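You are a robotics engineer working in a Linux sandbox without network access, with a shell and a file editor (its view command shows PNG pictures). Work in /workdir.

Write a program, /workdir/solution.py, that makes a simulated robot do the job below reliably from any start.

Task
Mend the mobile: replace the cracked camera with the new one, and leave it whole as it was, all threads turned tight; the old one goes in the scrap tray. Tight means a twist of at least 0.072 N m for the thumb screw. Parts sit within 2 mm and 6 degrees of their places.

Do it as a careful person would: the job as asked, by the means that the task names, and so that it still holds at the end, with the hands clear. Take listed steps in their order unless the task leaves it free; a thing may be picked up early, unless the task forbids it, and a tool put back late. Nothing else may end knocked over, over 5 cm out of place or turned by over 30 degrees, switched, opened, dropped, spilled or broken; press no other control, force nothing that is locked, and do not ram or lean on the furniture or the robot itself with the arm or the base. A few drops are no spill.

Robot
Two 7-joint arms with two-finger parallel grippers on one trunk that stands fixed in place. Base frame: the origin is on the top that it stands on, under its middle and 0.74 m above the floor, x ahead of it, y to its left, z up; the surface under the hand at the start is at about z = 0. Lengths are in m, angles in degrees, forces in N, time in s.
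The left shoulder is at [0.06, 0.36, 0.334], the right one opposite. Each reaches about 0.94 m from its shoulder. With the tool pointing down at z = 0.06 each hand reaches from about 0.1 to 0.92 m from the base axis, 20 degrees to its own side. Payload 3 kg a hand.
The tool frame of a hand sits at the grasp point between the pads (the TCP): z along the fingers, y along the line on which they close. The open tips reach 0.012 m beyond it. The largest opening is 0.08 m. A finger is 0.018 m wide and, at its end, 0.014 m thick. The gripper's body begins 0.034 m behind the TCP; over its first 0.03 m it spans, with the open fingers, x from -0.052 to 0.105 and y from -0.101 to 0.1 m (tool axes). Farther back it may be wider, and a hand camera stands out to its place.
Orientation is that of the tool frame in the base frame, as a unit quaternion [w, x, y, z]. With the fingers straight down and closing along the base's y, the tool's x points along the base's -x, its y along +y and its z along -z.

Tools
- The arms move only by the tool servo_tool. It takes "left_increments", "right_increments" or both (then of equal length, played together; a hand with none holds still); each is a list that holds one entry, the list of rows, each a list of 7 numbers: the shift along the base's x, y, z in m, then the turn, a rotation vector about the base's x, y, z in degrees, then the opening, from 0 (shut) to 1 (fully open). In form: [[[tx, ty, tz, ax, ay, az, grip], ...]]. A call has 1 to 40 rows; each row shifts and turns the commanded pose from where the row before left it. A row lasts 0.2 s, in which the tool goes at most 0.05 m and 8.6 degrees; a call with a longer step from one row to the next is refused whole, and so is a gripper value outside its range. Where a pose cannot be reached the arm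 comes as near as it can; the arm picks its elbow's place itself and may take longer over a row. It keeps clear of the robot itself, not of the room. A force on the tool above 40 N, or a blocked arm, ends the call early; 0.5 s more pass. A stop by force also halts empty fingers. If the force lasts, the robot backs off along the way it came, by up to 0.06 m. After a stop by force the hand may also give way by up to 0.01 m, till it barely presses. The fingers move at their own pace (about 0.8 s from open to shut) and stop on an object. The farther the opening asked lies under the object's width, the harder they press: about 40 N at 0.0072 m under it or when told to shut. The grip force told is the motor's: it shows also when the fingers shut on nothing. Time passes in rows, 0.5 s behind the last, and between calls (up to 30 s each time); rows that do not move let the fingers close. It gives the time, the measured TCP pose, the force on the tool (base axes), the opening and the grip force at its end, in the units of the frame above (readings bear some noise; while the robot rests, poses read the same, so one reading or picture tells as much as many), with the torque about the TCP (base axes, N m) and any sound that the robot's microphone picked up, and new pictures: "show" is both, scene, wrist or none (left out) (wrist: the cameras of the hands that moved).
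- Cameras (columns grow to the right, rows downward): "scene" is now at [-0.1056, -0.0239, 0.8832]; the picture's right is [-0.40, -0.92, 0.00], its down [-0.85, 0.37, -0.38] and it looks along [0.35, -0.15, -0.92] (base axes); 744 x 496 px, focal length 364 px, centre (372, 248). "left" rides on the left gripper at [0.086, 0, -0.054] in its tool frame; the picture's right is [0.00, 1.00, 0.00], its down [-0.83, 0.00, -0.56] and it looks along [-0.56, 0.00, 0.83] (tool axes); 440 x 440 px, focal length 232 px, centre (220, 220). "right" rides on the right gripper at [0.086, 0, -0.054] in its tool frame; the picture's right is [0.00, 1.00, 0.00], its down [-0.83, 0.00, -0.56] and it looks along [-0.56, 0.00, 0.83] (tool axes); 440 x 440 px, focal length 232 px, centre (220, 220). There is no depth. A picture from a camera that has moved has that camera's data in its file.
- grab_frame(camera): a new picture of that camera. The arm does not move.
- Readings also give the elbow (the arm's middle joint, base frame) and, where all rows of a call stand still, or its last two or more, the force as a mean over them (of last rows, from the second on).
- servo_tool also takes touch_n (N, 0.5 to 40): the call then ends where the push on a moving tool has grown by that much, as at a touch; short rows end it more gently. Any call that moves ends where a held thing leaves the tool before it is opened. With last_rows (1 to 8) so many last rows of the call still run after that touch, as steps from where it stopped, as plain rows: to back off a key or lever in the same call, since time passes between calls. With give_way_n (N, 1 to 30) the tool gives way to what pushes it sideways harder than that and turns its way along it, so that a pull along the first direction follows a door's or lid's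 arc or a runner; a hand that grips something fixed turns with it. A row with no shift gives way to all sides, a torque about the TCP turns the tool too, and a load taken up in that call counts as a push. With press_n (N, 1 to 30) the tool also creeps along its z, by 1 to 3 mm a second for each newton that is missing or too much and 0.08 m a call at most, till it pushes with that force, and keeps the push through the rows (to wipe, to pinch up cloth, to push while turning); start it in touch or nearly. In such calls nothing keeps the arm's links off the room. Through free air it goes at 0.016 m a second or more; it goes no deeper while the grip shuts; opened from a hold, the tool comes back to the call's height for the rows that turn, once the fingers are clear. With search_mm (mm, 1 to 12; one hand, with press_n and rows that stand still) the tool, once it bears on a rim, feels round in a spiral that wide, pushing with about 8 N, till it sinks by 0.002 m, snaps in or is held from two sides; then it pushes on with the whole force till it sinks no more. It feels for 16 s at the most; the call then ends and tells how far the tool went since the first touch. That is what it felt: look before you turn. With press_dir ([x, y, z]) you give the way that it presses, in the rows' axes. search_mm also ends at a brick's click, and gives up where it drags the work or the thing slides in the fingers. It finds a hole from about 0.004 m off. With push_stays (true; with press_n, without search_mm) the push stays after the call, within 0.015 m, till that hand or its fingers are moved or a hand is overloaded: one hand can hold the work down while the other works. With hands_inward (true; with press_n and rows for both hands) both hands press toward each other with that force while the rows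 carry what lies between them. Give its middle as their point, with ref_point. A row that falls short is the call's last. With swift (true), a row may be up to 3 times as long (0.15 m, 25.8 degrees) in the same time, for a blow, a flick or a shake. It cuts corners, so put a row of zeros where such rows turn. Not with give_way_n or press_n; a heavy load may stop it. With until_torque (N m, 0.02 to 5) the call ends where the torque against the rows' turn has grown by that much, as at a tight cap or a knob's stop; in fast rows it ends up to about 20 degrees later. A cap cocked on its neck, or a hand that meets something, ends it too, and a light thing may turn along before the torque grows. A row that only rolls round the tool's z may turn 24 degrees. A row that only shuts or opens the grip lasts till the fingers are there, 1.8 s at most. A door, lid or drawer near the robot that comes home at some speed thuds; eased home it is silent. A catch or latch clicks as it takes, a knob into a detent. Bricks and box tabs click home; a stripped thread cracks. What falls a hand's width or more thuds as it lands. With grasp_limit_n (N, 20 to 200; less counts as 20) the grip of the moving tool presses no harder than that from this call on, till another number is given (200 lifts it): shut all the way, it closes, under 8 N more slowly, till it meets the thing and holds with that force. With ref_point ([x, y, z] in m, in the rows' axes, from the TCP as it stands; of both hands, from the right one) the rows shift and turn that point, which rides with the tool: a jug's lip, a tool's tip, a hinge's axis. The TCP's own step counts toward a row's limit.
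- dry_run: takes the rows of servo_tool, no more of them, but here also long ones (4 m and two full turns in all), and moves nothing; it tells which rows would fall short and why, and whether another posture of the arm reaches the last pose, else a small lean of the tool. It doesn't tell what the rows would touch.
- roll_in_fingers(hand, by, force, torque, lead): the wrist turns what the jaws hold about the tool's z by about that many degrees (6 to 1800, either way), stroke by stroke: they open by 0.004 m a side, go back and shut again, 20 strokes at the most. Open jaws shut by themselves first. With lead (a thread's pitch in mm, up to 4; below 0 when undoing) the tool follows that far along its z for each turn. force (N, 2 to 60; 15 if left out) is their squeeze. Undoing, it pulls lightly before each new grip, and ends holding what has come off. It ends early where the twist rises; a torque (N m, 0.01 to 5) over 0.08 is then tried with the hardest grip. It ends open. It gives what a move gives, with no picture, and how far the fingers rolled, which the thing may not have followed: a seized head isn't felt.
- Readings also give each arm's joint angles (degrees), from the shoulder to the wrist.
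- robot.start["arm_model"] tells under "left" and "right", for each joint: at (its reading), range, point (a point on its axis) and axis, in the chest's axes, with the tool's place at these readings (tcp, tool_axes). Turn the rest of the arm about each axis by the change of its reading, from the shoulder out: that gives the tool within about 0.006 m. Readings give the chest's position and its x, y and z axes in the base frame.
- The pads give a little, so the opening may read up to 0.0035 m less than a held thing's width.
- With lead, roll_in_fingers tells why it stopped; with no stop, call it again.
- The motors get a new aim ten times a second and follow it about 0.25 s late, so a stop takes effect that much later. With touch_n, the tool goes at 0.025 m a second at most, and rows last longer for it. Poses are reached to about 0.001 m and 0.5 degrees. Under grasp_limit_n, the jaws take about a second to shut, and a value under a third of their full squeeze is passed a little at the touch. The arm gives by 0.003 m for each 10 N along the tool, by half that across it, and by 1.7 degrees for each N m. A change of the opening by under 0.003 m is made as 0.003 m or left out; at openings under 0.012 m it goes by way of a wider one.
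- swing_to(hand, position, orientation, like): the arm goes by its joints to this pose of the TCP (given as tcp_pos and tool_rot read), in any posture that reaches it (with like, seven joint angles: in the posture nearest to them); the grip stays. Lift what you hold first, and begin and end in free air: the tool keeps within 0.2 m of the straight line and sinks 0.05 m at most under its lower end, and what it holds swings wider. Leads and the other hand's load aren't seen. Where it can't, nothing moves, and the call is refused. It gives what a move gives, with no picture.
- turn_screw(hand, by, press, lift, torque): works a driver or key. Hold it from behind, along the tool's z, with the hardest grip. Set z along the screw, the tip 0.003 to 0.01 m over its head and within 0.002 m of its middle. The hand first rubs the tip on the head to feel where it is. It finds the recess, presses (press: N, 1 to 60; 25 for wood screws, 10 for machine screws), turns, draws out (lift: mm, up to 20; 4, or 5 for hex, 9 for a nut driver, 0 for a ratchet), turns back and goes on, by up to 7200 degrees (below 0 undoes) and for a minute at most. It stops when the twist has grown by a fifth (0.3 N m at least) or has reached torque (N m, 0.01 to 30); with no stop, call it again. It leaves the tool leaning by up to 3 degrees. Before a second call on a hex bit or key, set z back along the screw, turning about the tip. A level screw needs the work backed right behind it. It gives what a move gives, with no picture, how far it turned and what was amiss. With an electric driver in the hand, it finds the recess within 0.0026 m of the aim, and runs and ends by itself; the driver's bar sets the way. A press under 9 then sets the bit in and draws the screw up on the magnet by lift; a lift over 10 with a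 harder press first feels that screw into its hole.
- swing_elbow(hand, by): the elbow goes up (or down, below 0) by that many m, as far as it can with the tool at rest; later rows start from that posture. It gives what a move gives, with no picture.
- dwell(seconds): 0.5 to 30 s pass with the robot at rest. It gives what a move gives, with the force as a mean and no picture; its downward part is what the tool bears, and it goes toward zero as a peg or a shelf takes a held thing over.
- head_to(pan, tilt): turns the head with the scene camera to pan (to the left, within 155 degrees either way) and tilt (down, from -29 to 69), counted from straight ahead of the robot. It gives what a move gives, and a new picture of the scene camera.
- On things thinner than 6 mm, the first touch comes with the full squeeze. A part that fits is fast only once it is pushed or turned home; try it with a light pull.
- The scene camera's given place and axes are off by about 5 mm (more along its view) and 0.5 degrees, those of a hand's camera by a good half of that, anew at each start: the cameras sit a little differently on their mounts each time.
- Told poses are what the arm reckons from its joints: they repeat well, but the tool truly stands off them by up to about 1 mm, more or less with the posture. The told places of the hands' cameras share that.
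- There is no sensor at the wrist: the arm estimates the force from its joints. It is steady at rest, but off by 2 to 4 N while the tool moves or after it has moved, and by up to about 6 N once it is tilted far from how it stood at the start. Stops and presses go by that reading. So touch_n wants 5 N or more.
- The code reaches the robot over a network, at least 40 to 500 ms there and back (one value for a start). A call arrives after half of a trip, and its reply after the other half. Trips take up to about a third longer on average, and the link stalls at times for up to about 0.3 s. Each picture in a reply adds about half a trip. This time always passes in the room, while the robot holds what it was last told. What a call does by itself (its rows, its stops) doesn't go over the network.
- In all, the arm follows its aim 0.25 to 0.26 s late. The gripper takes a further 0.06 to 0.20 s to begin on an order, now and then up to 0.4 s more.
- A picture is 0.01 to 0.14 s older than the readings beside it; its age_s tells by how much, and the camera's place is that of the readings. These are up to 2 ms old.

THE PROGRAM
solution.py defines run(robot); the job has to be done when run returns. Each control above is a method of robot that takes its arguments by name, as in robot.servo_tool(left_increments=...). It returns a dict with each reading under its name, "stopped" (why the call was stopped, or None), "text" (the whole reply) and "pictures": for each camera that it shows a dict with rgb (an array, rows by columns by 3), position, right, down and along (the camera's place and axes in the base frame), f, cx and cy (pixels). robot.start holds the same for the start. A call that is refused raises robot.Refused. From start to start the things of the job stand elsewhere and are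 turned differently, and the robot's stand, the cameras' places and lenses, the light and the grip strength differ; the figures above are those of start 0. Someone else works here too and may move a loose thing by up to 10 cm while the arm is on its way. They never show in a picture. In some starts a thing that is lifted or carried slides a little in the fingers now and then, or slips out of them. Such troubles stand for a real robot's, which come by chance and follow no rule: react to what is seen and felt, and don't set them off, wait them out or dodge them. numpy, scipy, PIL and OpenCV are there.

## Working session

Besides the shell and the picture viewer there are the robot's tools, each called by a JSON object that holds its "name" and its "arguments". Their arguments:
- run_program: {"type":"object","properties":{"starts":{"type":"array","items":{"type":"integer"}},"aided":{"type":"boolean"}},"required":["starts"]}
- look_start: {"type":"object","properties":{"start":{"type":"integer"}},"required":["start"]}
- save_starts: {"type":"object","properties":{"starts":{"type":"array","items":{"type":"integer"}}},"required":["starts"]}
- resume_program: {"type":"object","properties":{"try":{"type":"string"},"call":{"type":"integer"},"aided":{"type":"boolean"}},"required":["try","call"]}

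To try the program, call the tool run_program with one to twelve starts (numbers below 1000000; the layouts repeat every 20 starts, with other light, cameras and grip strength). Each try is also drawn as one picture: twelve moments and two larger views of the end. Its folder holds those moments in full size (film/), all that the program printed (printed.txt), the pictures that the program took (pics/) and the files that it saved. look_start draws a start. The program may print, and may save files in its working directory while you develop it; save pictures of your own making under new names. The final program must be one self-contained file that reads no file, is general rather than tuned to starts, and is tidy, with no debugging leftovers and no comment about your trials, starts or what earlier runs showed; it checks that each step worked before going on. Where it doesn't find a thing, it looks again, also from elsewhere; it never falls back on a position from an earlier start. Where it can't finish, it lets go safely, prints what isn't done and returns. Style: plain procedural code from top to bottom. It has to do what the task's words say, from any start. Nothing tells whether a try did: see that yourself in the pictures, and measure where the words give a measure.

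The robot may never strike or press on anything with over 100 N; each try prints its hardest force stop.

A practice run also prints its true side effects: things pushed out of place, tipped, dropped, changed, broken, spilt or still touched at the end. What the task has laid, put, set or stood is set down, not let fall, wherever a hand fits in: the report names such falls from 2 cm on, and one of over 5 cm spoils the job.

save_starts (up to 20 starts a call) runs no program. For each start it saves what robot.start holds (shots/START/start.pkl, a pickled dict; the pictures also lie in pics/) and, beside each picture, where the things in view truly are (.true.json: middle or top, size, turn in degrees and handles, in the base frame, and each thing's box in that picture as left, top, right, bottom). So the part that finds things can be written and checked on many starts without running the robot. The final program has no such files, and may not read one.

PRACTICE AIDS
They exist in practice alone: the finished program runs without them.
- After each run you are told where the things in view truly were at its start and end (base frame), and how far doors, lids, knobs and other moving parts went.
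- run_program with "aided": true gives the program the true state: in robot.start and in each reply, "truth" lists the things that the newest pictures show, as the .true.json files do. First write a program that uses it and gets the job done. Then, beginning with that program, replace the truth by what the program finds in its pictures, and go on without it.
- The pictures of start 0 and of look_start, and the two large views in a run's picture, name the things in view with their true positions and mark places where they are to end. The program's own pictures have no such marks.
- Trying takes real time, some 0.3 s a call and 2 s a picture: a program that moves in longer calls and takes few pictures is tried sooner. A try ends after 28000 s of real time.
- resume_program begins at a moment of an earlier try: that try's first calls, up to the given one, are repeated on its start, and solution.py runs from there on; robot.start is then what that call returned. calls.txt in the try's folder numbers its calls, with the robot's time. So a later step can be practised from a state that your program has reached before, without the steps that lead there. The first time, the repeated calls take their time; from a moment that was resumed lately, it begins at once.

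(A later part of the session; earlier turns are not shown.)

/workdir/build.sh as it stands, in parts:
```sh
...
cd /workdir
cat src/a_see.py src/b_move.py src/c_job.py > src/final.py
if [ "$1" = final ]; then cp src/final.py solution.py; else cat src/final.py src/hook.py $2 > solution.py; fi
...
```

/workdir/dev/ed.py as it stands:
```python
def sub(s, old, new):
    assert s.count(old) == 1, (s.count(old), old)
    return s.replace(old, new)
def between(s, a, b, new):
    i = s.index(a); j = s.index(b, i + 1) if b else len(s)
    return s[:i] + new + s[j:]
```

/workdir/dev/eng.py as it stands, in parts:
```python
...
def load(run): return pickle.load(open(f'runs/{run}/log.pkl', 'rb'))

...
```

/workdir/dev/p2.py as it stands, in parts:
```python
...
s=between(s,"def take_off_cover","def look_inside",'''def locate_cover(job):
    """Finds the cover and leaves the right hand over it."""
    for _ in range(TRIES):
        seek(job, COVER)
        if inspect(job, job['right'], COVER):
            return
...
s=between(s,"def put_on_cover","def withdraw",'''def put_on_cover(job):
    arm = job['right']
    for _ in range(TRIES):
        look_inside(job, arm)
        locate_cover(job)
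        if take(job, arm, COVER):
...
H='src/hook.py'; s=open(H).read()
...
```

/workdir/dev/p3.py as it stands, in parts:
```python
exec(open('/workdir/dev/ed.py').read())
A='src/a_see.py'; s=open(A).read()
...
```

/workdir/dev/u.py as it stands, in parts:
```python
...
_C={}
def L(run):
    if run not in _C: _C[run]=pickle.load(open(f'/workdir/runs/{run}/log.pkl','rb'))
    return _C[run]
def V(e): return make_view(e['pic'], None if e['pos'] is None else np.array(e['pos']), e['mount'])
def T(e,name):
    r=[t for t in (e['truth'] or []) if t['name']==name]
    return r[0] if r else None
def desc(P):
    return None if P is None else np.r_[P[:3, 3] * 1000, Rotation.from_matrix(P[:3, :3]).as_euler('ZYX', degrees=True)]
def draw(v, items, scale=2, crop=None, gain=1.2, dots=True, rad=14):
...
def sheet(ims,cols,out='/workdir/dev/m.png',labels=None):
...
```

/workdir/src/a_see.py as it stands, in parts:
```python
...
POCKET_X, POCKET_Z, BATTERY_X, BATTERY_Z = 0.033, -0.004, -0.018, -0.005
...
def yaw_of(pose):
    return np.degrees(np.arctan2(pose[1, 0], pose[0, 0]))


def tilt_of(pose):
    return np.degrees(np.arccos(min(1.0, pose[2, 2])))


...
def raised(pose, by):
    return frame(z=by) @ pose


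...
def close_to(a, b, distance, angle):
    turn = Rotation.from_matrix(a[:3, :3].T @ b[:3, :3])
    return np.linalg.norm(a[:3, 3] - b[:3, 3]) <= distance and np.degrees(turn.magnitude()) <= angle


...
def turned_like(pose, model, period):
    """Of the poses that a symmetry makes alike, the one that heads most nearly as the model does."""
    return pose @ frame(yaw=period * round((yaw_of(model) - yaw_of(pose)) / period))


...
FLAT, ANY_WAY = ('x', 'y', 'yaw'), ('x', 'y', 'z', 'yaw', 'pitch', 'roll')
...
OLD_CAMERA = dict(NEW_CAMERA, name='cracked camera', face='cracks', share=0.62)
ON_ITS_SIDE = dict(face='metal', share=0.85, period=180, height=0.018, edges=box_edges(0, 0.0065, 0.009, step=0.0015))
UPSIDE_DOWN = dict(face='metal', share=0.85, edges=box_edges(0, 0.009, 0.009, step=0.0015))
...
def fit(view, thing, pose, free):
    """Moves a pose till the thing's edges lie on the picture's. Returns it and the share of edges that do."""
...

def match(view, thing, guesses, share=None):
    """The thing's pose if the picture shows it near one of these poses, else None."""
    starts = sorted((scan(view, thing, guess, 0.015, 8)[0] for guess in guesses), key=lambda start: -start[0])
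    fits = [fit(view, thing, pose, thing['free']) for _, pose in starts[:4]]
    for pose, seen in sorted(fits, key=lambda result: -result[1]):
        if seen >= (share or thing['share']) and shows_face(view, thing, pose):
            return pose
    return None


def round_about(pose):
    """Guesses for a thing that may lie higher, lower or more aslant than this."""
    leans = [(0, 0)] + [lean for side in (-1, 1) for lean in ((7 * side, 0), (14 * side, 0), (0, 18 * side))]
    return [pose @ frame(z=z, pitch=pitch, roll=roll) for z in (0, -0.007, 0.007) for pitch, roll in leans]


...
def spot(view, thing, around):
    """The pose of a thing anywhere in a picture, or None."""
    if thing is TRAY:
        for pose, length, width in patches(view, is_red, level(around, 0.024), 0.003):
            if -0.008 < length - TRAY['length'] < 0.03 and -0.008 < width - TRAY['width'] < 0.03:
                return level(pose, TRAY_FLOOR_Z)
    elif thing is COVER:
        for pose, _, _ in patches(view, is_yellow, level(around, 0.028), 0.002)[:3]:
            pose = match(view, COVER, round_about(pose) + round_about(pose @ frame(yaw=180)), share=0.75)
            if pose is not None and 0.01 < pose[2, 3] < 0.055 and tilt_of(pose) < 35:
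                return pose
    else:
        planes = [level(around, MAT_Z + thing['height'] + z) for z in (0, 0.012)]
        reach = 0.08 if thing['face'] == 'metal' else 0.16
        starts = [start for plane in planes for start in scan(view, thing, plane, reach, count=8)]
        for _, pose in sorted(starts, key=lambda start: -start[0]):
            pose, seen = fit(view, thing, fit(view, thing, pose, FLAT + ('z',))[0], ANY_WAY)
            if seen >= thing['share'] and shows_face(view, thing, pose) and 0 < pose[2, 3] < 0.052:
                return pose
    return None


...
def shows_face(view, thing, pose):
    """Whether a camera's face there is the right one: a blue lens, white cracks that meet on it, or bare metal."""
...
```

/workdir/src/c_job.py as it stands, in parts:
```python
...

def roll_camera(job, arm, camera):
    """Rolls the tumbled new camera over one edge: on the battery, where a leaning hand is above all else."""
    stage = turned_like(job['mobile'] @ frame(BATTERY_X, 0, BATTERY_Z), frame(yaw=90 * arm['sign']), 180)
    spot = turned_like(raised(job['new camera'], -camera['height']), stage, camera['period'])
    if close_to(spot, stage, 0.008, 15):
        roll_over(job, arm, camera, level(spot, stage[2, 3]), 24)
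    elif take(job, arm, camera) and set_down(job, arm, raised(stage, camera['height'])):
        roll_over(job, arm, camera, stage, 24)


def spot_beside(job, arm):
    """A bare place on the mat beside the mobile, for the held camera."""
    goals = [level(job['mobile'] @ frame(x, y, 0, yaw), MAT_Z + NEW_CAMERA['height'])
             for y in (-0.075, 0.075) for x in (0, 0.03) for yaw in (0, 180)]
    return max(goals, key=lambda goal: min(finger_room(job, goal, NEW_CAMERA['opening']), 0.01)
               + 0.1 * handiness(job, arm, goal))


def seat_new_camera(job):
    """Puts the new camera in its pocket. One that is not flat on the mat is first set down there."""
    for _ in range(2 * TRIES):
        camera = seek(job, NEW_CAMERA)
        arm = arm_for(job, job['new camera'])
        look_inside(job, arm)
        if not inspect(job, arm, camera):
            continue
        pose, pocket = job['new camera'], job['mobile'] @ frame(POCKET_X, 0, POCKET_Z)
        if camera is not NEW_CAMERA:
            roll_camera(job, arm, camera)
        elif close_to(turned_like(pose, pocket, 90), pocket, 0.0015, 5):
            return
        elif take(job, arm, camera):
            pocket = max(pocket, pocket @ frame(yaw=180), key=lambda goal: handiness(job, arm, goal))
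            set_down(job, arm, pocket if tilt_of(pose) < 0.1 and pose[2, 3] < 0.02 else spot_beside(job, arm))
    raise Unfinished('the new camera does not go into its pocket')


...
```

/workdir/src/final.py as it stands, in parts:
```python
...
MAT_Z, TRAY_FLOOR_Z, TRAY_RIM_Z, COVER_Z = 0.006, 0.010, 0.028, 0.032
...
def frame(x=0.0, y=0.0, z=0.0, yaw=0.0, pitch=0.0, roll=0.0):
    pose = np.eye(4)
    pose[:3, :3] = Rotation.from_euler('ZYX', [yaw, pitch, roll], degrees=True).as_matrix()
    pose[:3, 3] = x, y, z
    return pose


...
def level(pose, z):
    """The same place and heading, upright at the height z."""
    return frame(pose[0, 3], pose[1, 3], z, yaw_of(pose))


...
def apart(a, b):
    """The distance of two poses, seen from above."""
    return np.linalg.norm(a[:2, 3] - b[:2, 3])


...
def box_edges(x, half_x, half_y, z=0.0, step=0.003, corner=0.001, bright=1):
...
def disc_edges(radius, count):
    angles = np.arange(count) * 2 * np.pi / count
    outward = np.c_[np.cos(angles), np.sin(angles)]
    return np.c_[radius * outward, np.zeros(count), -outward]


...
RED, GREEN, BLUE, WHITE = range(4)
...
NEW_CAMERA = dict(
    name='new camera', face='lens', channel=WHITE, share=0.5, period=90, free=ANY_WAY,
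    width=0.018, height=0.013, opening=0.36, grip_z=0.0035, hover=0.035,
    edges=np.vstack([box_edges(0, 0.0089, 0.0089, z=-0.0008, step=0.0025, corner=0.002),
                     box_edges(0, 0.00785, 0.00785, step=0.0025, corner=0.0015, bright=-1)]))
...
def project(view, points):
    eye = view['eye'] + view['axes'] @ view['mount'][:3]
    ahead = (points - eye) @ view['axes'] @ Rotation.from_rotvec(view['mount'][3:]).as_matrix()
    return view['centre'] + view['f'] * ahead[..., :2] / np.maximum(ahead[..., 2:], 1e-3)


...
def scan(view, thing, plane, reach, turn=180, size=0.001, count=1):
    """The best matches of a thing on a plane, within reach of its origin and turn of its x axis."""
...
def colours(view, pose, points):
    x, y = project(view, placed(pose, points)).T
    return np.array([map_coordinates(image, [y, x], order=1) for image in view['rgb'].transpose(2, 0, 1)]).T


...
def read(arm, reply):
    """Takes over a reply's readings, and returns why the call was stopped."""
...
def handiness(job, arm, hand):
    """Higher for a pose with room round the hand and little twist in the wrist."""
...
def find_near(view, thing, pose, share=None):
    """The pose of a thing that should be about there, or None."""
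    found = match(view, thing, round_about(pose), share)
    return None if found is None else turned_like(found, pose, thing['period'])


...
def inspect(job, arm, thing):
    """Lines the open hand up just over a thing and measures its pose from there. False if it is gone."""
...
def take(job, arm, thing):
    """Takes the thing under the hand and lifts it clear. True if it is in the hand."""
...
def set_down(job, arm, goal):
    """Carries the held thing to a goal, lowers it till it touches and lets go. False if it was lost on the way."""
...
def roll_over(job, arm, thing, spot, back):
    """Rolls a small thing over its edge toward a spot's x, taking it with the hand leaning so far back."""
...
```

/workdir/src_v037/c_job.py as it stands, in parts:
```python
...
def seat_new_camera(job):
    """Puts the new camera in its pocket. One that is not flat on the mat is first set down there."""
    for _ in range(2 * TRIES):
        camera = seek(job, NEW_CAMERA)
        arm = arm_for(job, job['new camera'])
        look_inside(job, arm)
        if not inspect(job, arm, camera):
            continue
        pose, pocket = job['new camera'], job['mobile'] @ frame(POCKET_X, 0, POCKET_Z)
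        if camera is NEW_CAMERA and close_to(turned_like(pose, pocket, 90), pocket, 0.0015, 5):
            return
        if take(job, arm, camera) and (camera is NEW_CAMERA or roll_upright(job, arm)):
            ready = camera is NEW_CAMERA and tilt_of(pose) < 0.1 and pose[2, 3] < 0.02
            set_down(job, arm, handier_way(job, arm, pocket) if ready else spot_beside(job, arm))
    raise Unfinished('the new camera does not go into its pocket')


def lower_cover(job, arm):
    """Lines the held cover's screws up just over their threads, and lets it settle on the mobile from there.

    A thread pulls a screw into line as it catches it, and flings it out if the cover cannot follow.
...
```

View /workdir/dev/m.png

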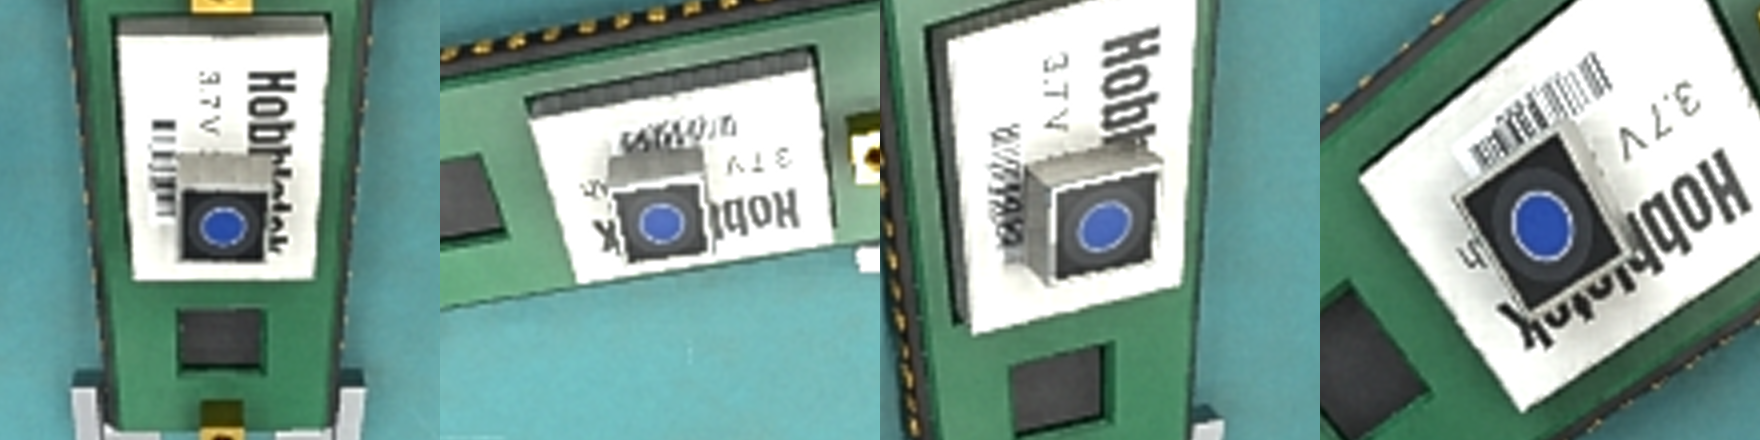

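```bash
cd /workdir && ls runs/*/log.pkl | tr '\n' ' '; cat dev/t7.py; cat > dev/t24.py <<'E'
exec(open('/workdir/dev/u.py').read())
import os
variants={'full':NEW_CAMERA['edges'],
 'in785':box_edges(0,0.00785,0.00785,step=0.0015,corner=0.0015,bright=-1),
 'in73':box_edges(0,0.0073,0.0073,step=0.0015,corner=0.0015,bright=-1)}
res={k:[] for k in variants}
runs=sys.argv[1:]
for run in runs:
    for i,e in enumerate(L(run)):
        if 'look_over' not in e['tag'] or not e['truth']: continue
        for nm in ('new camera','cracked camera'):
            t=T(e,nm)
            if not t or t['tilt']>20: continue
            P=frame(*t['centre'][:2],t['foot_top_z'][1]); v=V(e)
            c=project(v,P[:3,3])
            if not((c>15).all() and c[0]<425 and c[1]<280) or apart(P,e['H'])>0.15: continue
            cov=T(e,'yellow back cover')
            if cov and np.hypot(*(np.array(cov['centre'][:2])-P[:2,3]))<0.05: continue
            row=[]
            for k,ed in variants.items():
                th=dict(NEW_CAMERA,edges=ed)
                st=[s for z in (0,0.01,0.02) for s in scan(v,th,level(e['H'],MAT_Z+0.013+z),0.16,count=8)]
                st.sort(key=lambda s:-s[0])
                def px(q): return np.linalg.norm(project(v,q[:3,3])-c)
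                r=[(j,s) for j,(s,q) in enumerate(st) if px(q)<3.5 and abs(q[2,3]-P[2,3])<0.008]
                row.append('%s %s'%(k,'%2d %.2f'%r[0] if r else '   none'))
            print(run,i,nm[:3],'z%.3f d%.2f'%(P[2,3],apart(P,e['H'])),' | '.join(row),flush=True)
    _C.clear()
E
python3 dev/t24.py 043_start41 042_start41 036_start14 036_start25 036_start38 037_start7
```

```text
runs/012_start0/log.pkl runs/013_start0/log.pkl runs/014_start20/log.pkl runs/014_start21/log.pkl runs/014_start23/log.pkl runs/014_start28/log.pkl runs/014_start31/log.pkl runs/014_start34/log.pkl runs/015_start22/log.pkl runs/015_start25/log.pkl runs/015_start27/log.pkl runs/015_start30/log.pkl runs/016_start21/log.pkl runs/016_start25/log.pkl runs/016_start29/log.pkl runs/016_start38/log.pkl runs/017_start22/log.pkl runs/017_start24/log.pkl runs/017_start25/log.pkl runs/017_start26/log.pkl runs/017_start27/log.pkl runs/017_start28/log.pkl runs/017_start30/log.pkl runs/017_start32/log.pkl runs/017_start33/log.pkl runs/017_start35/log.pkl runs/017_start36/log.pkl runs/017_start37/log.pkl runs/018_start25/log.pkl runs/019_start22/log.pkl runs/019_start24/log.pkl runs/019_start26/log.pkl runs/019_start27/log.pkl runs/019_start28/log.pkl runs/019_start30/log.pkl runs/019_start32/log.pkl runs/019_start33/log.pkl runs/020_start21/log.pkl runs/021_start21/log.pkl runs/022_start21/log.pkl runs/023_start21/log.pkl runs/024_start21/log.pkl runs/025_start21/log.pkl runs/026_start21/log.pkl runs/027_start21/log.pkl runs/028_start21/log.pkl runs/029_start21/log.pkl runs/030_start21/log.pkl runs/031_start21/log.pkl runs/032_start21/log.pkl runs/033_start21/log.pkl runs/034_start21/log.pkl runs/035_start21/log.pkl runs/036_start14/log.pkl runs/036_start25/log.pkl runs/036_start38/log.pkl runs/036_start7/log.pkl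 runs/037_start7/log.pkl runs/038_start7/log.pkl runs/039_start7/log.pkl runs/040_start7/log.pkl runs/041_start7/log.pkl runs/042_start41/log.pkl runs/043_start41/log.pkl # spot on all search views: misses and false finds
exec(open('dev/u.py').read())
import os,collections,time
from multiprocessing import Pool
sys.path.insert(0,'dev'); import h
def views(run):
    if run.startswith('014'):
        return [(i,v,v['truth'],v['hand']) for i,v in enumerate(h.old_views(globals(),run)[0]) if v['side']!='scene' and v['hand'][2,3]>0.1]
    return [(i,V(e),e['truth'],e['H']) for i,e in enumerate(L(run)) if 'H' in e and e['tag'].endswith('seek')]
def work(run):
    out=[]
    for i,v,truth,H in views(run):
        for name,th in (('new camera',NEW_CAMERA),('cracked camera',OLD_CAMERA),('side',dict(NEW_CAMERA,**ON_ITS_SIDE)),('back',dict(NEW_CAMERA,**UPSIDE_DOWN))):
            p=spot(v,th,H)
            if name in('side','back'): t=[t for t in truth if 'camera' in t['name'] and (80<t['tilt']<100 if name=='side' else t['tilt']>170)]
            else: t=[t for t in truth if t['name']==name and t['tilt']<40]
            c=np.array(t[0]['centre']) if t else None
            vis=False
            if t:
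                u=project(v,c); vis=25<u[0]<415 and 25<u[1]<285 and abs(c[:2]-H[:2,3]).max()<0.15
            if p is None: r='miss' if vis else 'none'
            else: r='hit' if t and np.linalg.norm(p[:2,3]-c[:2])<0.012 else 'FALSE'
            out.append((name,r,f'{run}:{i}',desc(p),c))
    return out
runs=[r for r in sorted(os.listdir('runs')) if r.startswith(tuple(sys.argv[1:]))]
with Pool(4) as P: res=sum(P.map(work,runs),[])
print(collections.Counter((r[0],r[1]) for r in res))
for r in res:
    if r[1] in('miss','FALSE'): print(*r)
043_start41 1 cra z0.023 d0.11 full  0 0.48 | in785    none | in73    none
043_start41 2 cra z0.023 d0.11 full  0 0.52 | in785    none | in73    none
043_start41 3 cra z0.023 d0.06 full  0 0.56 | in785  5 0.56 | in73  4 0.59
043_start41 5 cra z0.023 d0.13 full  0 0.50 | in785    none | in73  2 0.56
043_start41 7 cra z0.023 d0.09 full  0 0.68 | in785  0 0.55 | in73  0 0.63
043_start41 15 new z0.040 d0.01 full    none | in785  0 0.92 | in73  0 0.88
043_start41 16 new z0.040 d0.00 full  1 0.32 | in785  2 0.82 | in73  0 0.87
043_start41 17 new z0.040 d0.08 full 15 0.23 | in785  0 0.88 | in73  0 0.85
043_start41 18 new z0.040 d0.08 full    none | in785  0 0.91 | in73  0 0.87
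043_start41 21 cra z0.023 d0.07 full  0 0.54 | in785    none | in73  7 0.61
043_start41 24 cra z0.023 d0.09 full  0 0.63 | in785  2 0.52 | in73  0 0.64
042_start41 20 cra z0.028 d0.00 full  0 0.53 | in785 21 0.54 | in73 14 0.58
042_start41 21 new z0.019 d0.09 full  3 0.27 | in785  0 0.88 | in73  1 0.89
042_start41 24 new z0.019 d0.09 full  5 0.31 | in785  0 0.88 | in73  1 0.89
042_start41 24 cra z0.023 d0.00 full  0 0.51 | in785 15 0.52 | in73  5 0.63
042_start41 25 new z0.019 d0.09 full 22 0.22 | in785  0 0.88 | in73  1 0.89
042_start41 25 cra z0.023 d0.00 full  0 0.56 | in785 14 0.54 | in73 13 0.53
042_start41 30 cra z0.023 d0.13 full  0 0.59 | in785  6 0.53 | in73  0 0.61
042_start41 31 new z0.019 d0.07 full  6 0.31 | in785  0 0.88 | in73  1 0.88
042_start41 31 cra z0.023 d0.07 full  0 0.53 | in785 11 0.54 | in73 11 0.56
042_start41 35 new z0.028 d0.00 full  0 0.69 | in785  1 0.83 | in73  0 0.85
036_start14 20 cra z0.028 d0.00 full  0 0.65 | in785  6 0.66 | in73  2 0.70
036_start14 21 new z0.019 d0.08 full  1 0.38 | in785  0 0.86 | in73  2 0.83
036_start14 24 new z0.019 d0.08 full  4 0.36 | in785  0 0.89 | in73  2 0.82
036_start14 24 cra z0.023 d0.00 full  0 0.53 | in785  2 0.60 | in73  8 0.53
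036_start14 25 new z0.019 d0.08 full  4 0.32 | in785  0 0.87 | in73  1 0.84
036_start14 25 cra z0.023 d0.00 full  0 0.58 | in785  2 0.64 | in73  6 0.57
036_start14 30 new z0.028 d0.00 full  0 0.69 | in785  1 0.78 | in73  0 0.81
036_start25 20 cra z0.028 d0.00 full  0 0.57 | in785    none | in73    none
036_start25 24 cra z0.023 d0.00 full  0 0.51 | in785  0 0.62 | in73  0 0.61
036_start25 25 cra z0.023 d0.00 full  0 0.51 | in785  0 0.59 | in73  3 0.59
036_start25 26 new z0.019 d0.01 full  1 0.42 | in785  0 0.79 | in73  0 0.87
036_start25 29 new z0.028 d0.00 full  0 0.70 | in785  1 0.71 | in73  1 0.81
036_start38 18 new z0.019 d0.12 full  0 0.45 | in785    none | in73  0 0.64
036_start38 20 cra z0.028 d0.00 full  0 0.56 | in785    none | in73    none
036_start38 24 cra z0.023 d0.00 full  0 0.54 | in785 10 0.51 | in73  2 0.61
036_start38 25 cra z0.023 d0.00 full  0 0.57 | in785  3 0.57 | in73  0 0.65
036_start38 26 new z0.019 d0.01 full  0 0.78 | in785  0 0.73 | in73  0 0.86
036_start38 29 new z0.028 d0.00 full  0 0.69 | in785  1 0.84 | in73  1 0.87
037_start7 14 new z0.019 d0.12 full  2 0.32 | in785    none | in73    none
037_start7 20 new z0.019 d0.11 full  1 0.48 | in785  0 0.61 | in73  0 0.80
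037_start7 20 cra z0.028 d0.00 full  2 0.46 | in785    none | in73    none
037_start7 25 cra z0.023 d0.00 full  0 0.51 | in785    none | in73    none
037_start7 26 cra z0.023 d0.00 full  0 0.41 | in785    none | in73    none
037_start7 27 new z0.019 d0.00 full  0 0.56 | in785  0 0.78 | in73  0 0.82
037_start7 31 new z0.028 d0.00 full  0 0.65 | in785  3 0.60 | in73  1 0.76
```

```bash
cd /workdir && python3 - <<'E'
exec(open('dev/ed.py').read())
s=open('src/a_see.py').read()
s=sub(s,"""ON_ITS_SIDE = dict(""","""GLASS = box_edges(0, 0.0073, 0.0073, step=0.0015, corner=0.0015, bright=-1)
ON_ITS_SIDE = dict(""")
s=between(s,"def match(view","def round_about",'''def sketches(thing):
    """What to scan for: the thing itself, and a camera's dark glass alone, which also shows on a bright ground."""
    return [thing, dict(thing, edges=GLASS)] if thing.get('face') in ('lens', 'cracks') else [thing]


def best_first(matches):
    return [pose for _, pose in sorted(matches, key=lambda scored: -scored[0])]


def match(view, thing, guesses, share=None):
    """The thing's pose if the picture shows it near one of these poses, else None."""
    fits = [fit(view, thing, pose, thing['free']) for sketch in sketches(thing)
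            for pose in best_first(scan(view, sketch, guess, 0.015, 8)[0] for guess in guesses)[:4]]
    for pose, seen in sorted(fits, key=lambda result: -result[1]):
        if seen >= (share or thing['share']) and shows_face(view, thing, pose):
            return pose
    return None


''')
s=sub(s,"""        starts = [start for plane in planes for start in scan(view, thing, plane, reach, count=8)]
        for _, pose in sorted(starts, key=lambda start: -start[0]):
            pose, seen = fit(view, thing, fit(view, thing, pose, FLAT + ('z',))[0], ANY_WAY)
            if seen >= thing['share'] and shows_face(view, thing, pose) and 0 < pose[2, 3] < 0.052:
                return pose
""","""        for sketch in sketches(thing):
            for pose in best_first(start for plane in planes for start in scan(view, sketch, plane, reach, count=8)):
                pose, seen = fit(view, thing, fit(view, thing, pose, FLAT + ('z',))[0], ANY_WAY)
                if seen >= thing['share'] and shows_face(view, thing, pose) and 0 < pose[2, 3] < 0.052:
                    return pose
""")
open('src/a_see.py','w').write(s)
s=open('src/c_job.py').read()
s=between(s,"def roll_camera","def spot_beside",'''def roll_camera(job, arm):
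    """Rolls the held camera till its lens is up: on the battery, where a leaning hand is above all else."""
    camera = arm['load']
    stage = turned_like(job['mobile'] @ frame(BATTERY_X, 0, BATTERY_Z), frame(yaw=90 * arm['sign']), 180)
    if not set_down(job, arm, raised(stage, camera['height'])):
        return
    for _ in range(3):
        roll_over(job, arm, camera, stage, 24)
        stage = stage @ frame(0.004)
        job['new camera'] = raised(stage, NEW_CAMERA['height'])
        if inspect(job, arm, NEW_CAMERA):
            return


''')
s=sub(s,"""        if camera is not NEW_CAMERA:
            roll_camera(job, arm, camera)
        elif close_to(turned_like(pose, pocket, 90), pocket, 0.0015, 5):
            return
        elif take(job, arm, camera):
            pocket = max(pocket, pocket @ frame(yaw=180), key=lambda goal: handiness(job, arm, goal))
            set_down(job, arm, pocket if tilt_of(pose) < 0.1 and pose[2, 3] < 0.02 else spot_beside(job, arm))
""","""        if camera is NEW_CAMERA and close_to(turned_like(pose, pocket, 90), pocket, 0.0015, 5):
            return
        if not take(job, arm, camera):
            continue
        if camera is not NEW_CAMERA:
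            roll_camera(job, arm)
        elif tilt_of(pose) < 0.1 and pose[2, 3] < 0.02:
            set_down(job, arm, max(pocket, pocket @ frame(yaw=180), key=lambda goal: handiness(job, arm, goal)))
        else:
            set_down(job, arm, spot_beside(job, arm))
""")
open('src/c_job.py','w').write(s)
E
./build.sh; cat > dev/t25.py <<'E'
# spot and find_near of both cameras on all hand views: misses and false finds
exec(open('/workdir/dev/u.py').read())
import os,collections,time
from multiprocessing import Pool
def work(run):
    out=[]
    for i,e in enumerate(L(run)):
        if not e['truth'] or 'H' not in e: continue
        far='look_over' in e['tag'] or e['tag'].endswith('seek')
        near='inspect' in e['tag'] and 'cover' not in e['tag']
        if not(far or near): continue
        v=V(e); H=e['H']
        for name,th in (('new camera',NEW_CAMERA),('cracked camera',OLD_CAMERA)):
            t=T(e,name); t=t if t and t['tilt']<40 else None
            c=np.array([*t['centre'][:2],t['foot_top_z'][1]]) if t else None
            t0=time.process_time()
            if far:
                p=spot(v,th,H); vis=False
                if t:
                    u=project(v,c); vis=25<u[0]<415 and 25<u[1]<285 and abs(c[:2]-H[:2,3]).max()<0.15
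                    cov=T(e,'yellow back cover')
                    if cov and np.hypot(*(np.array(cov['centre'][:2])-c[:2]))<0.05: vis=False
                tol=0.012
            else:
                vis=bool(t) and np.linalg.norm(c[:2]-H[:2,3])<0.01
                p=find_near(v,th,frame(*H[:2,3],H[2,3]-0.0385,yaw_of(H))); tol=0.0035
            r=('miss' if vis else 'none') if p is None else 'hit' if t and np.linalg.norm(p[:2,3]-c[:2])<tol else 'FALSE'
            out.append((('far ' if far else 'near ')+name,r,f'{run}:{i}',desc(p),c,round(time.process_time()-t0,2)))
    _C.clear()
    return out
runs=[r for r in sorted(os.listdir('runs')) if r.startswith(tuple(sys.argv[1:]))]
with Pool(2) as P: res=sum(P.map(work,runs,1),[])
print(sorted(collections.Counter((r[0],r[1]) for r in res).items()))
print('time',np.mean([r[-1] for r in res]),max(r[-1] for r in res))
for r in res:
    if r[1] in('miss','FALSE'): print(*r)
E
time OMP_NUM_THREADS=1 python3 dev/t25.py 043 042 037 036 019 017 | cut -c1-330
```

```text
1318 solution.py
[(('far cracked camera', 'FALSE'), 3), (('far cracked camera', 'hit'), 26), (('far cracked camera', 'none'), 52), (('far new camera', 'FALSE'), 1), (('far new camera', 'hit'), 28), (('far new camera', 'none'), 52), (('near cracked camera', 'hit'), 8), (('near cracked camera', 'none'), 38), (('near new camera', 'FALSE'), 2), (('n
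time 1.0427559055118112 3.22
far new camera FALSE 036_start25:24 [ 375.52 -191.12   26.94   -1.34   21.35    7.36] [ 0.2  -0.11  0.02] 0.41
far cracked camera FALSE 036_start7:14 [317.92 -89.33   4.84  88.3   16.42  -0.79] None 1.98
far cracked camera FALSE 037_start7:27 [ 168.43 -197.77   32.22 -118.67   -2.39    0.47] [ 0.16 -0.21  0.02] 0.37
far cracked camera FALSE 042_start41:35 [ 245.98 -141.7     1.   -147.31    4.81   -5.67] [ 0.25 -0.11  0.02] 0.34
near new camera FALSE 043_start41:13 [245.3   -1.05  19.13 157.26   7.85  -5.76] None 0.25
near new camera FALSE 043_start41:14 [243.77  -0.72  17.19 167.32  11.82   3.26] None 0.25
real	2m34.436s
user	4m25.158s
sys	0m2.108s
```

```bash
cd /workdir && cat > dev/t26.py <<'E'
exec(open('/workdir/dev/u.py').read())
ims=[];labs=[]
for run,i,th,far in (('036_start25',24,NEW_CAMERA,1),('036_start7',14,OLD_CAMERA,1),('037_start7',27,OLD_CAMERA,1),('042_start41',35,OLD_CAMERA,1),('043_start41',13,NEW_CAMERA,0),('043_start41',14,NEW_CAMERA,0)):
    e=L(run)[i]; v=V(e); H=e['H']
    p=spot(v,th,H) if far else find_near(v,th,frame(*H[:2,3],H[2,3]-0.0385,yaw_of(H)))
    if p is None: print(run,i,None); continue
    q,seen=fit(v,th,p,ANY_WAY)
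    ring = disc_edges(0.001, 24)[:, :3]
    glass = colours(v, p, np.vstack([5.2 * ring, 6 * ring])).mean(0)
    lens = colours(v, p, np.vstack([ring, 1.8 * ring, 2.6 * ring])).mean(0) - glass
    print(run,i,desc(p),round(seen,2),glass,lens)
    ims.append(draw(v,[(th,p)],scale=6,crop=40,rad=20)); labs.append(f'{run}:{i}')
sheet(ims,3,labels=labs)
E
python3 dev/t26.py
```

```text
036_start25 24 [ 375.52 -191.12   26.94   -1.34   21.35    7.36] 0.71 [0.1  0.11 0.13 0.1 ] [0.01 0.02 0.06 0.01]
036_start7 14 [317.92 -89.33   4.84  88.3   16.42  -0.79] 0.52 [0.25 0.24 0.24 0.24] [0.21 0.2  0.2  0.2 ]
037_start7 27 [ 168.43 -197.77   32.22 -118.67   -2.39    0.47] 0.67 [0.07 0.07 0.07 0.06] [0.15 0.18 0.22 0.16]
042_start41 35 [ 245.98 -141.7     1.   -147.31    4.81   -5.67] 0.69 [0.21 0.23 0.27 0.21] [0.14 0.16 0.19 0.14]
043_start41 13 [245.3   -1.05  19.13 157.26   7.85  -5.76] 0.62 [0.   0.01 0.01 0.  ] [0.   0.   0.03 0.  ]
043_start41 14 [243.77  -0.72  17.19 167.32  11.82   3.26] 0.62 [0.   0.01 0.01 0.  ] [-0.    0.    0.04 -0.  ]
```

View /workdir/dev/m.png

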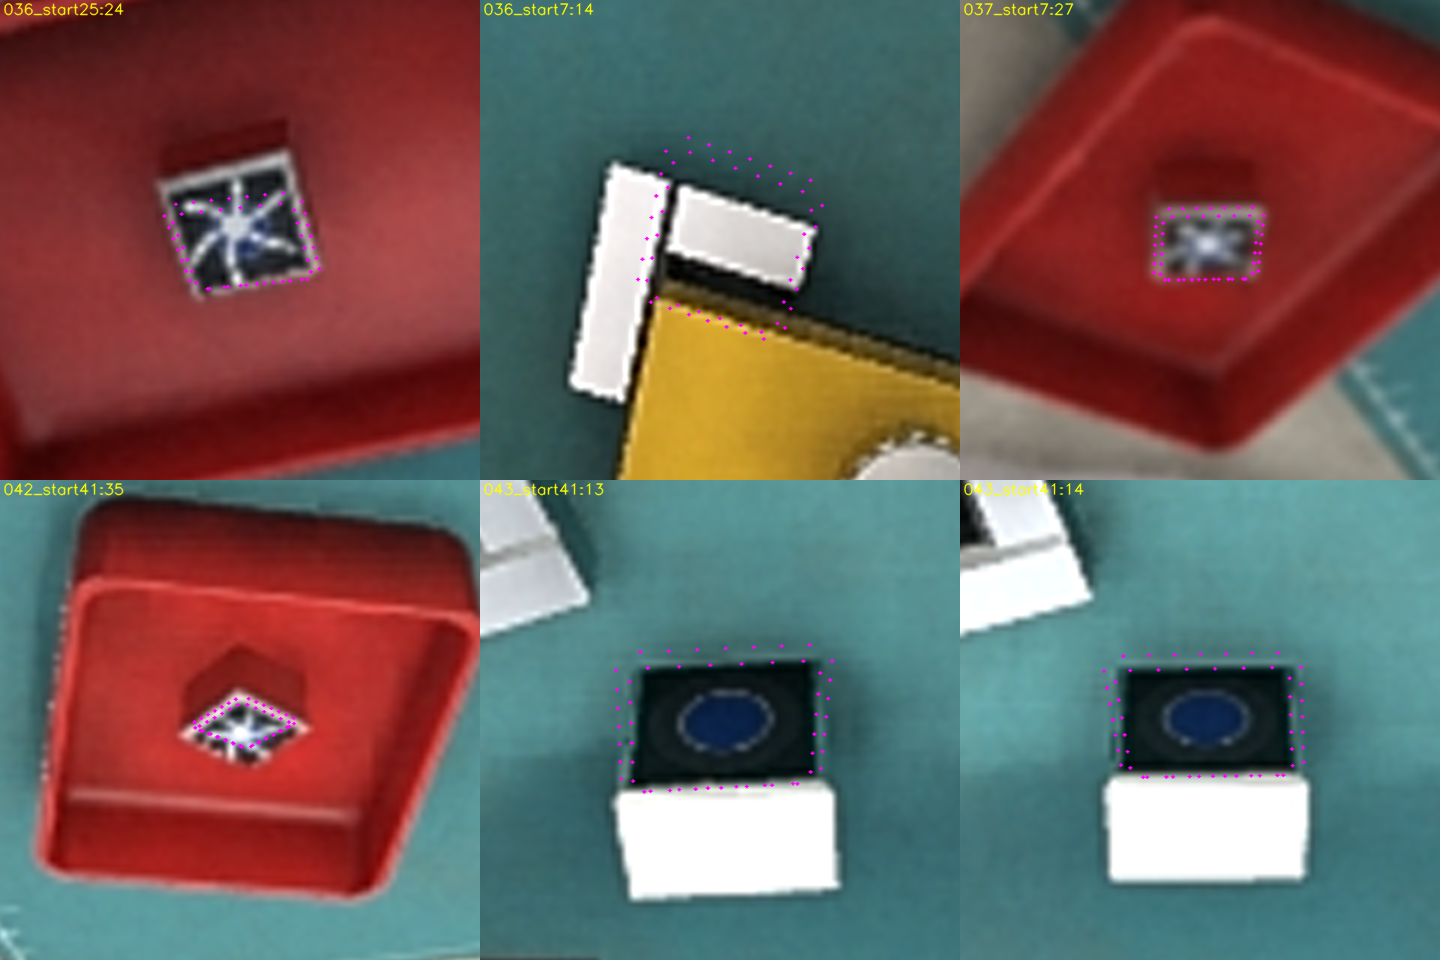

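```bash
cd /workdir && cat > dev/t27.py <<'E'
exec(open('/workdir/dev/u.py').read())
import os
from multiprocessing import Pool
def feats(v,p):
    ring = disc_edges(0.001, 24)[:, :3]
    glass = colours(v, p, np.vstack([5.2 * ring, 6 * ring]))
    lens = colours(v, p, np.vstack([ring, 1.8 * ring, 2.6 * ring]))
    blue=(lens[:,BLUE]/(lens[:,GREEN]+0.003))
    rim=colours(v,p,box_edges(0,0.0083,0.0083,step=0.002)[:,:3])[:,WHITE]
    return dict(blue=lens[:,BLUE].mean()-glass[:,BLUE].mean(), b10=np.percentile(blue,10), bg=np.percentile(lens[:,BLUE],10)/(np.percentile(glass[:,BLUE],90)+0.003),
      rim=np.percentile(rim,30), gl25=np.percentile(glass[:,WHITE],25), gl90=np.percentile(glass[:,WHITE],90), lw=lens[:,WHITE].mean(), dark=np.percentile(glass[:,WHITE],25)/np.percentile(lens[:,WHITE],90))
def work(run):
    out=[]
    for i,e in enumerate(L(run)):
        if not e['truth'] or 'H' not in e or 'mount' not in e or not np.any(e['mount']): continue
        v=V(e); H=e['H']
        for name,th in (('new camera',NEW_CAMERA),('cracked camera',OLD_CAMERA)):
            t=T(e,name)
            if not t or t['tilt']>8: continue
            P=frame(*t['centre'][:2],t['foot_top_z'][1],t['yaw']); u=project(v,P[:3,3])
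            cov=T(e,'yellow back cover')
            if not(25<u[0]<415 and 25<u[1]<275 and apart(P,H)<0.13) or (cov and np.hypot(*(np.array(cov['centre'][:2])-P[:2,3]))<0.07) or e['width']<0.02: continue
            p,seen=fit(v,th,fit(v,th,P,FLAT+('z',))[0],ANY_WAY)
            if apart(p,P)>0.004: continue
            out.append((name,run,i,np.linalg.norm(v['eye']-P[:3,3]),seen,feats(v,p),P[2,3]))
    _C.clear()
    return out
if __name__=='__main__':
    runs=[r for r in sorted(os.listdir('runs')) if r.startswith(('016','017','018','019','020','036','037','042','043')) and os.path.exists(f'runs/{r}/log.pkl')]
    with Pool(2) as P: res=sum(P.map(work,runs,1),[])
    pickle.dump(res,open('dev/t27.pkl','wb'))
    for name in ('new camera','cracked camera'):
        for lo,hi in ((0,0.13),(0.13,0.2),(0.2,1)):
            R=[r for r in res if r[0]==name and lo<r[3]<=hi]
            if not R: continue
            print(name,lo,hi,len(R),'share',np.percentile([r[4] for r in R],[0,3,10,50]))
            for k in R[0][5]: print('    ',k,np.round(np.percentile([r[5][k] for r in R],[0,3,10,50,90,97,100]),3).tolist())
    for run,i,th,far in (('036_start25',24,NEW_CAMERA,1),('036_start7',14,OLD_CAMERA,1),('043_start41',13,NEW_CAMERA,0)):
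        e=L(run)[i]; v=V(e); H=e['H']
        p=spot(v,th,H) if far else find_near(v,th,frame(*H[:2,3],H[2,3]-0.0385,yaw_of(H)))
        print(run,i,{k:round(float(x),3) for k,x in feats(v,p).items()})
E
OMP_NUM_THREADS=1 python3 dev/t27.py
```

```text
new camera 0 0.13 42 share [0.63 0.66 0.85 0.88]
     blue [0.041, 0.045, 0.058, 0.101, 0.144, 0.18, 0.215]
     b10 [1.404, 1.769, 3.05, 3.882, 4.818, 5.532, 5.63]
     bg [1.307, 1.449, 2.681, 4.244, 5.02, 5.284, 7.378]
     rim [0.041, 0.047, 0.077, 0.16, 0.292, 0.306, 0.356]
     gl25 [0.005, 0.005, 0.006, 0.011, 0.024, 0.111, 0.166]
     gl90 [0.007, 0.007, 0.009, 0.017, 0.055, 0.157, 0.197]
     lw [0.004, 0.004, 0.005, 0.01, 0.026, 0.13, 0.184]
     dark [0.673, 0.719, 0.801, 0.999, 1.355, 1.53, 2.063]
new camera 0.13 0.2 40 share [0.71 0.75 0.82 0.88]
     blue [0.056, 0.068, 0.081, 0.136, 0.203, 0.235, 0.236]
     b10 [2.247, 2.916, 3.099, 3.916, 4.273, 4.4, 4.72]
     bg [2.226, 2.337, 2.964, 4.101, 4.95, 5.046, 6.137]
     rim [0.047, 0.052, 0.059, 0.128, 0.287, 0.447, 0.722]
     gl25 [0.005, 0.008, 0.009, 0.014, 0.025, 0.053, 0.07]
     gl90 [0.008, 0.011, 0.012, 0.02, 0.041, 0.081, 0.105]
     lw [0.004, 0.006, 0.007, 0.011, 0.022, 0.045, 0.067]
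     dark [0.622, 0.625, 0.664, 0.961, 1.261, 1.412, 1.594]
new camera 0.2 1 17 share [0.71 0.72 0.74 0.77]
     blue [0.072, 0.075, 0.08, 0.155, 0.196, 0.212, 0.215]
     b10 [1.385, 1.599, 1.86, 3.132, 3.369, 3.379, 3.383]
     bg [1.352, 1.475, 1.647, 2.469, 2.959, 3.106, 3.199]
     rim [0.064, 0.109, 0.164, 0.226, 0.356, 0.383, 0.408]
     gl25 [0.013, 0.015, 0.017, 0.025, 0.072, 0.115, 0.151]
     gl90 [0.02, 0.021, 0.022, 0.036, 0.095, 0.154, 0.205]
     lw [0.012, 0.014, 0.016, 0.023, 0.074, 0.132, 0.182]
     dark [0.73, 0.743, 0.757, 0.831, 0.957, 1.02, 1.066]
cracked camera 0 0.13 19 share [0.37 0.39 0.45 0.85]
     blue [0.119, 0.13, 0.14, 0.198, 0.34, 0.42, 0.438]
     b10 [0.858, 0.885, 0.913, 0.969, 1.048, 1.069, 1.089]
     bg [0.092, 0.094, 0.097, 0.286, 0.405, 0.433, 0.456]
     rim [0.018, 0.018, 0.022, 0.09, 0.174, 0.412, 0.524]
     gl25 [0.007, 0.007, 0.008, 0.013, 0.036, 0.051, 0.057]
     gl90 [0.156, 0.176, 0.241, 0.309, 0.549, 0.738, 0.923]
     lw [0.156, 0.175, 0.193, 0.287, 0.398, 0.515, 0.523]
     dark [0.019, 0.02, 0.021, 0.031, 0.049, 0.057, 0.062]
cracked camera 0.13 0.2 38 share [0.77 0.77 0.79 0.88]
     blue [0.135, 0.137, 0.155, 0.261, 0.483, 0.531, 0.538]
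     b10 [0.894, 0.898, 0.932, 0.999, 1.107, 1.113, 1.117]
     bg [0.183, 0.201, 0.29, 0.495, 0.767, 0.846, 0.885]
     rim [0.046, 0.05, 0.054, 0.088, 0.218, 0.674, 0.69]
     gl25 [0.006, 0.006, 0.008, 0.014, 0.032, 0.054, 0.071]
     gl90 [0.137, 0.153, 0.169, 0.273, 0.505, 0.568, 0.599]
     lw [0.153, 0.158, 0.192, 0.317, 0.52, 0.584, 0.607]
     dark [0.017, 0.017, 0.019, 0.03, 0.046, 0.08, 0.091]
cracked camera 0.2 1 3 share [0.73 0.73 0.74 0.79]
     blue [0.272, 0.278, 0.291, 0.368, 0.455, 0.47, 0.476]
     b10 [1.046, 1.048, 1.052, 1.072, 1.124, 1.133, 1.137]
     bg [0.4, 0.425, 0.483, 0.816, 0.924, 0.943, 0.951]
     rim [0.071, 0.073, 0.078, 0.104, 0.13, 0.135, 0.137]
     gl25 [0.027, 0.028, 0.029, 0.036, 0.037, 0.037, 0.037]
     gl90 [0.297, 0.299, 0.304, 0.333, 0.345, 0.347, 0.348]
     lw [0.321, 0.325, 0.333, 0.383, 0.514, 0.537, 0.547]
     dark [0.047, 0.047, 0.047, 0.047, 0.056, 0.058, 0.058]
036_start25 24 {'blue': 0.06, 'b10': 1.26, 'bg': 0.244, 'rim': 0.07, 'gl25': 0.015, 'gl90': 0.27, 'lw': 0.112, 'dark': 0.057}
036_start7 14 {'blue': 0.199, 'b10': 0.968, 'bg': 0.715, 'rim': 0.017, 'gl25': 0.007, 'gl90': 0.57, 'lw': 0.437, 'dark': 0.015}
043_start41 13 {'blue': 0.033, 'b10': 2.203, 'bg': 3.043, 'rim': 0.033, 'gl25': 0.001, 'gl90': 0.003, 'lw': 0.002, 'dark': 0.338}
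```

```bash
cd /workdir && python3 - <<'E'
exec(open('/workdir/dev/u.py').read())
res=pickle.load(open('dev/t27.pkl','rb'))
ims=[];labs=[]
for r in res:
    if (r[0]=='new camera' and (r[4]<0.74 or r[5]['bg']<1.6)) or (r[0]!='new camera' and r[4]<0.72):
        e=L(r[1])[r[2]]; t=T(e,r[0])
        print(r[0],r[1],r[2],e['tag'],round(r[3],2),round(r[4],2),r[6],round(float(r[5]['bg']),2),round(float(r[5]['blue']),3))
        ims.append(draw(V(e),[(NEW_CAMERA,frame(*t['centre'][:2],t['foot_top_z'][1]))],scale=3,crop=40,dots=False)); labs.append(f'{r[1]}:{r[2]} {r[4]:.2f}')
sheet(ims,7,labels=labs)
E
```

```text
cracked camera 016_start21 33 look<look<pick 0.1 0.46 0.023 0.28 0.217
cracked camera 016_start21 34 look<look<pick 0.09 0.4 0.023 0.1 0.166
new camera 016_start29 9 look<look<look_at_screw 0.11 0.73 0.019 4.86 0.108
new camera 016_start38 9 look<look<look_at_screw 0.12 0.63 0.019 5.01 0.145
new camera 016_start38 29 look<look<pick 0.13 0.88 0.019 1.35 0.131
new camera 020_start21 19 look<look<look_over 0.22 0.71 0.019 2.4 0.209
new camera 020_start21 24 look<look<look_over 0.22 0.73 0.019 2.44 0.155
cracked camera 020_start21 33 look<look<inspect 0.1 0.46 0.023 0.09 0.14
cracked camera 020_start21 34 look<look<inspect 0.09 0.37 0.023 0.33 0.24
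new camera 036_start38 9 look<look<look_at_screw 0.12 0.63 0.019 5.08 0.134
new camera 036_start38 28 look<look<inspect 0.13 0.88 0.019 1.31 0.113
new camera 036_start7 14 look<look<look_over 0.21 0.88 0.019 1.35 0.128
cracked camera 042_start41 33 look<look<inspect 0.09 0.58 0.023 0.46 0.438
cracked camera 042_start41 34 look<look<inspect 0.09 0.62 0.023 0.3 0.404
new camera 043_start41 17 look<look<look_over 0.17 0.71 0.04 2.81 0.236
```

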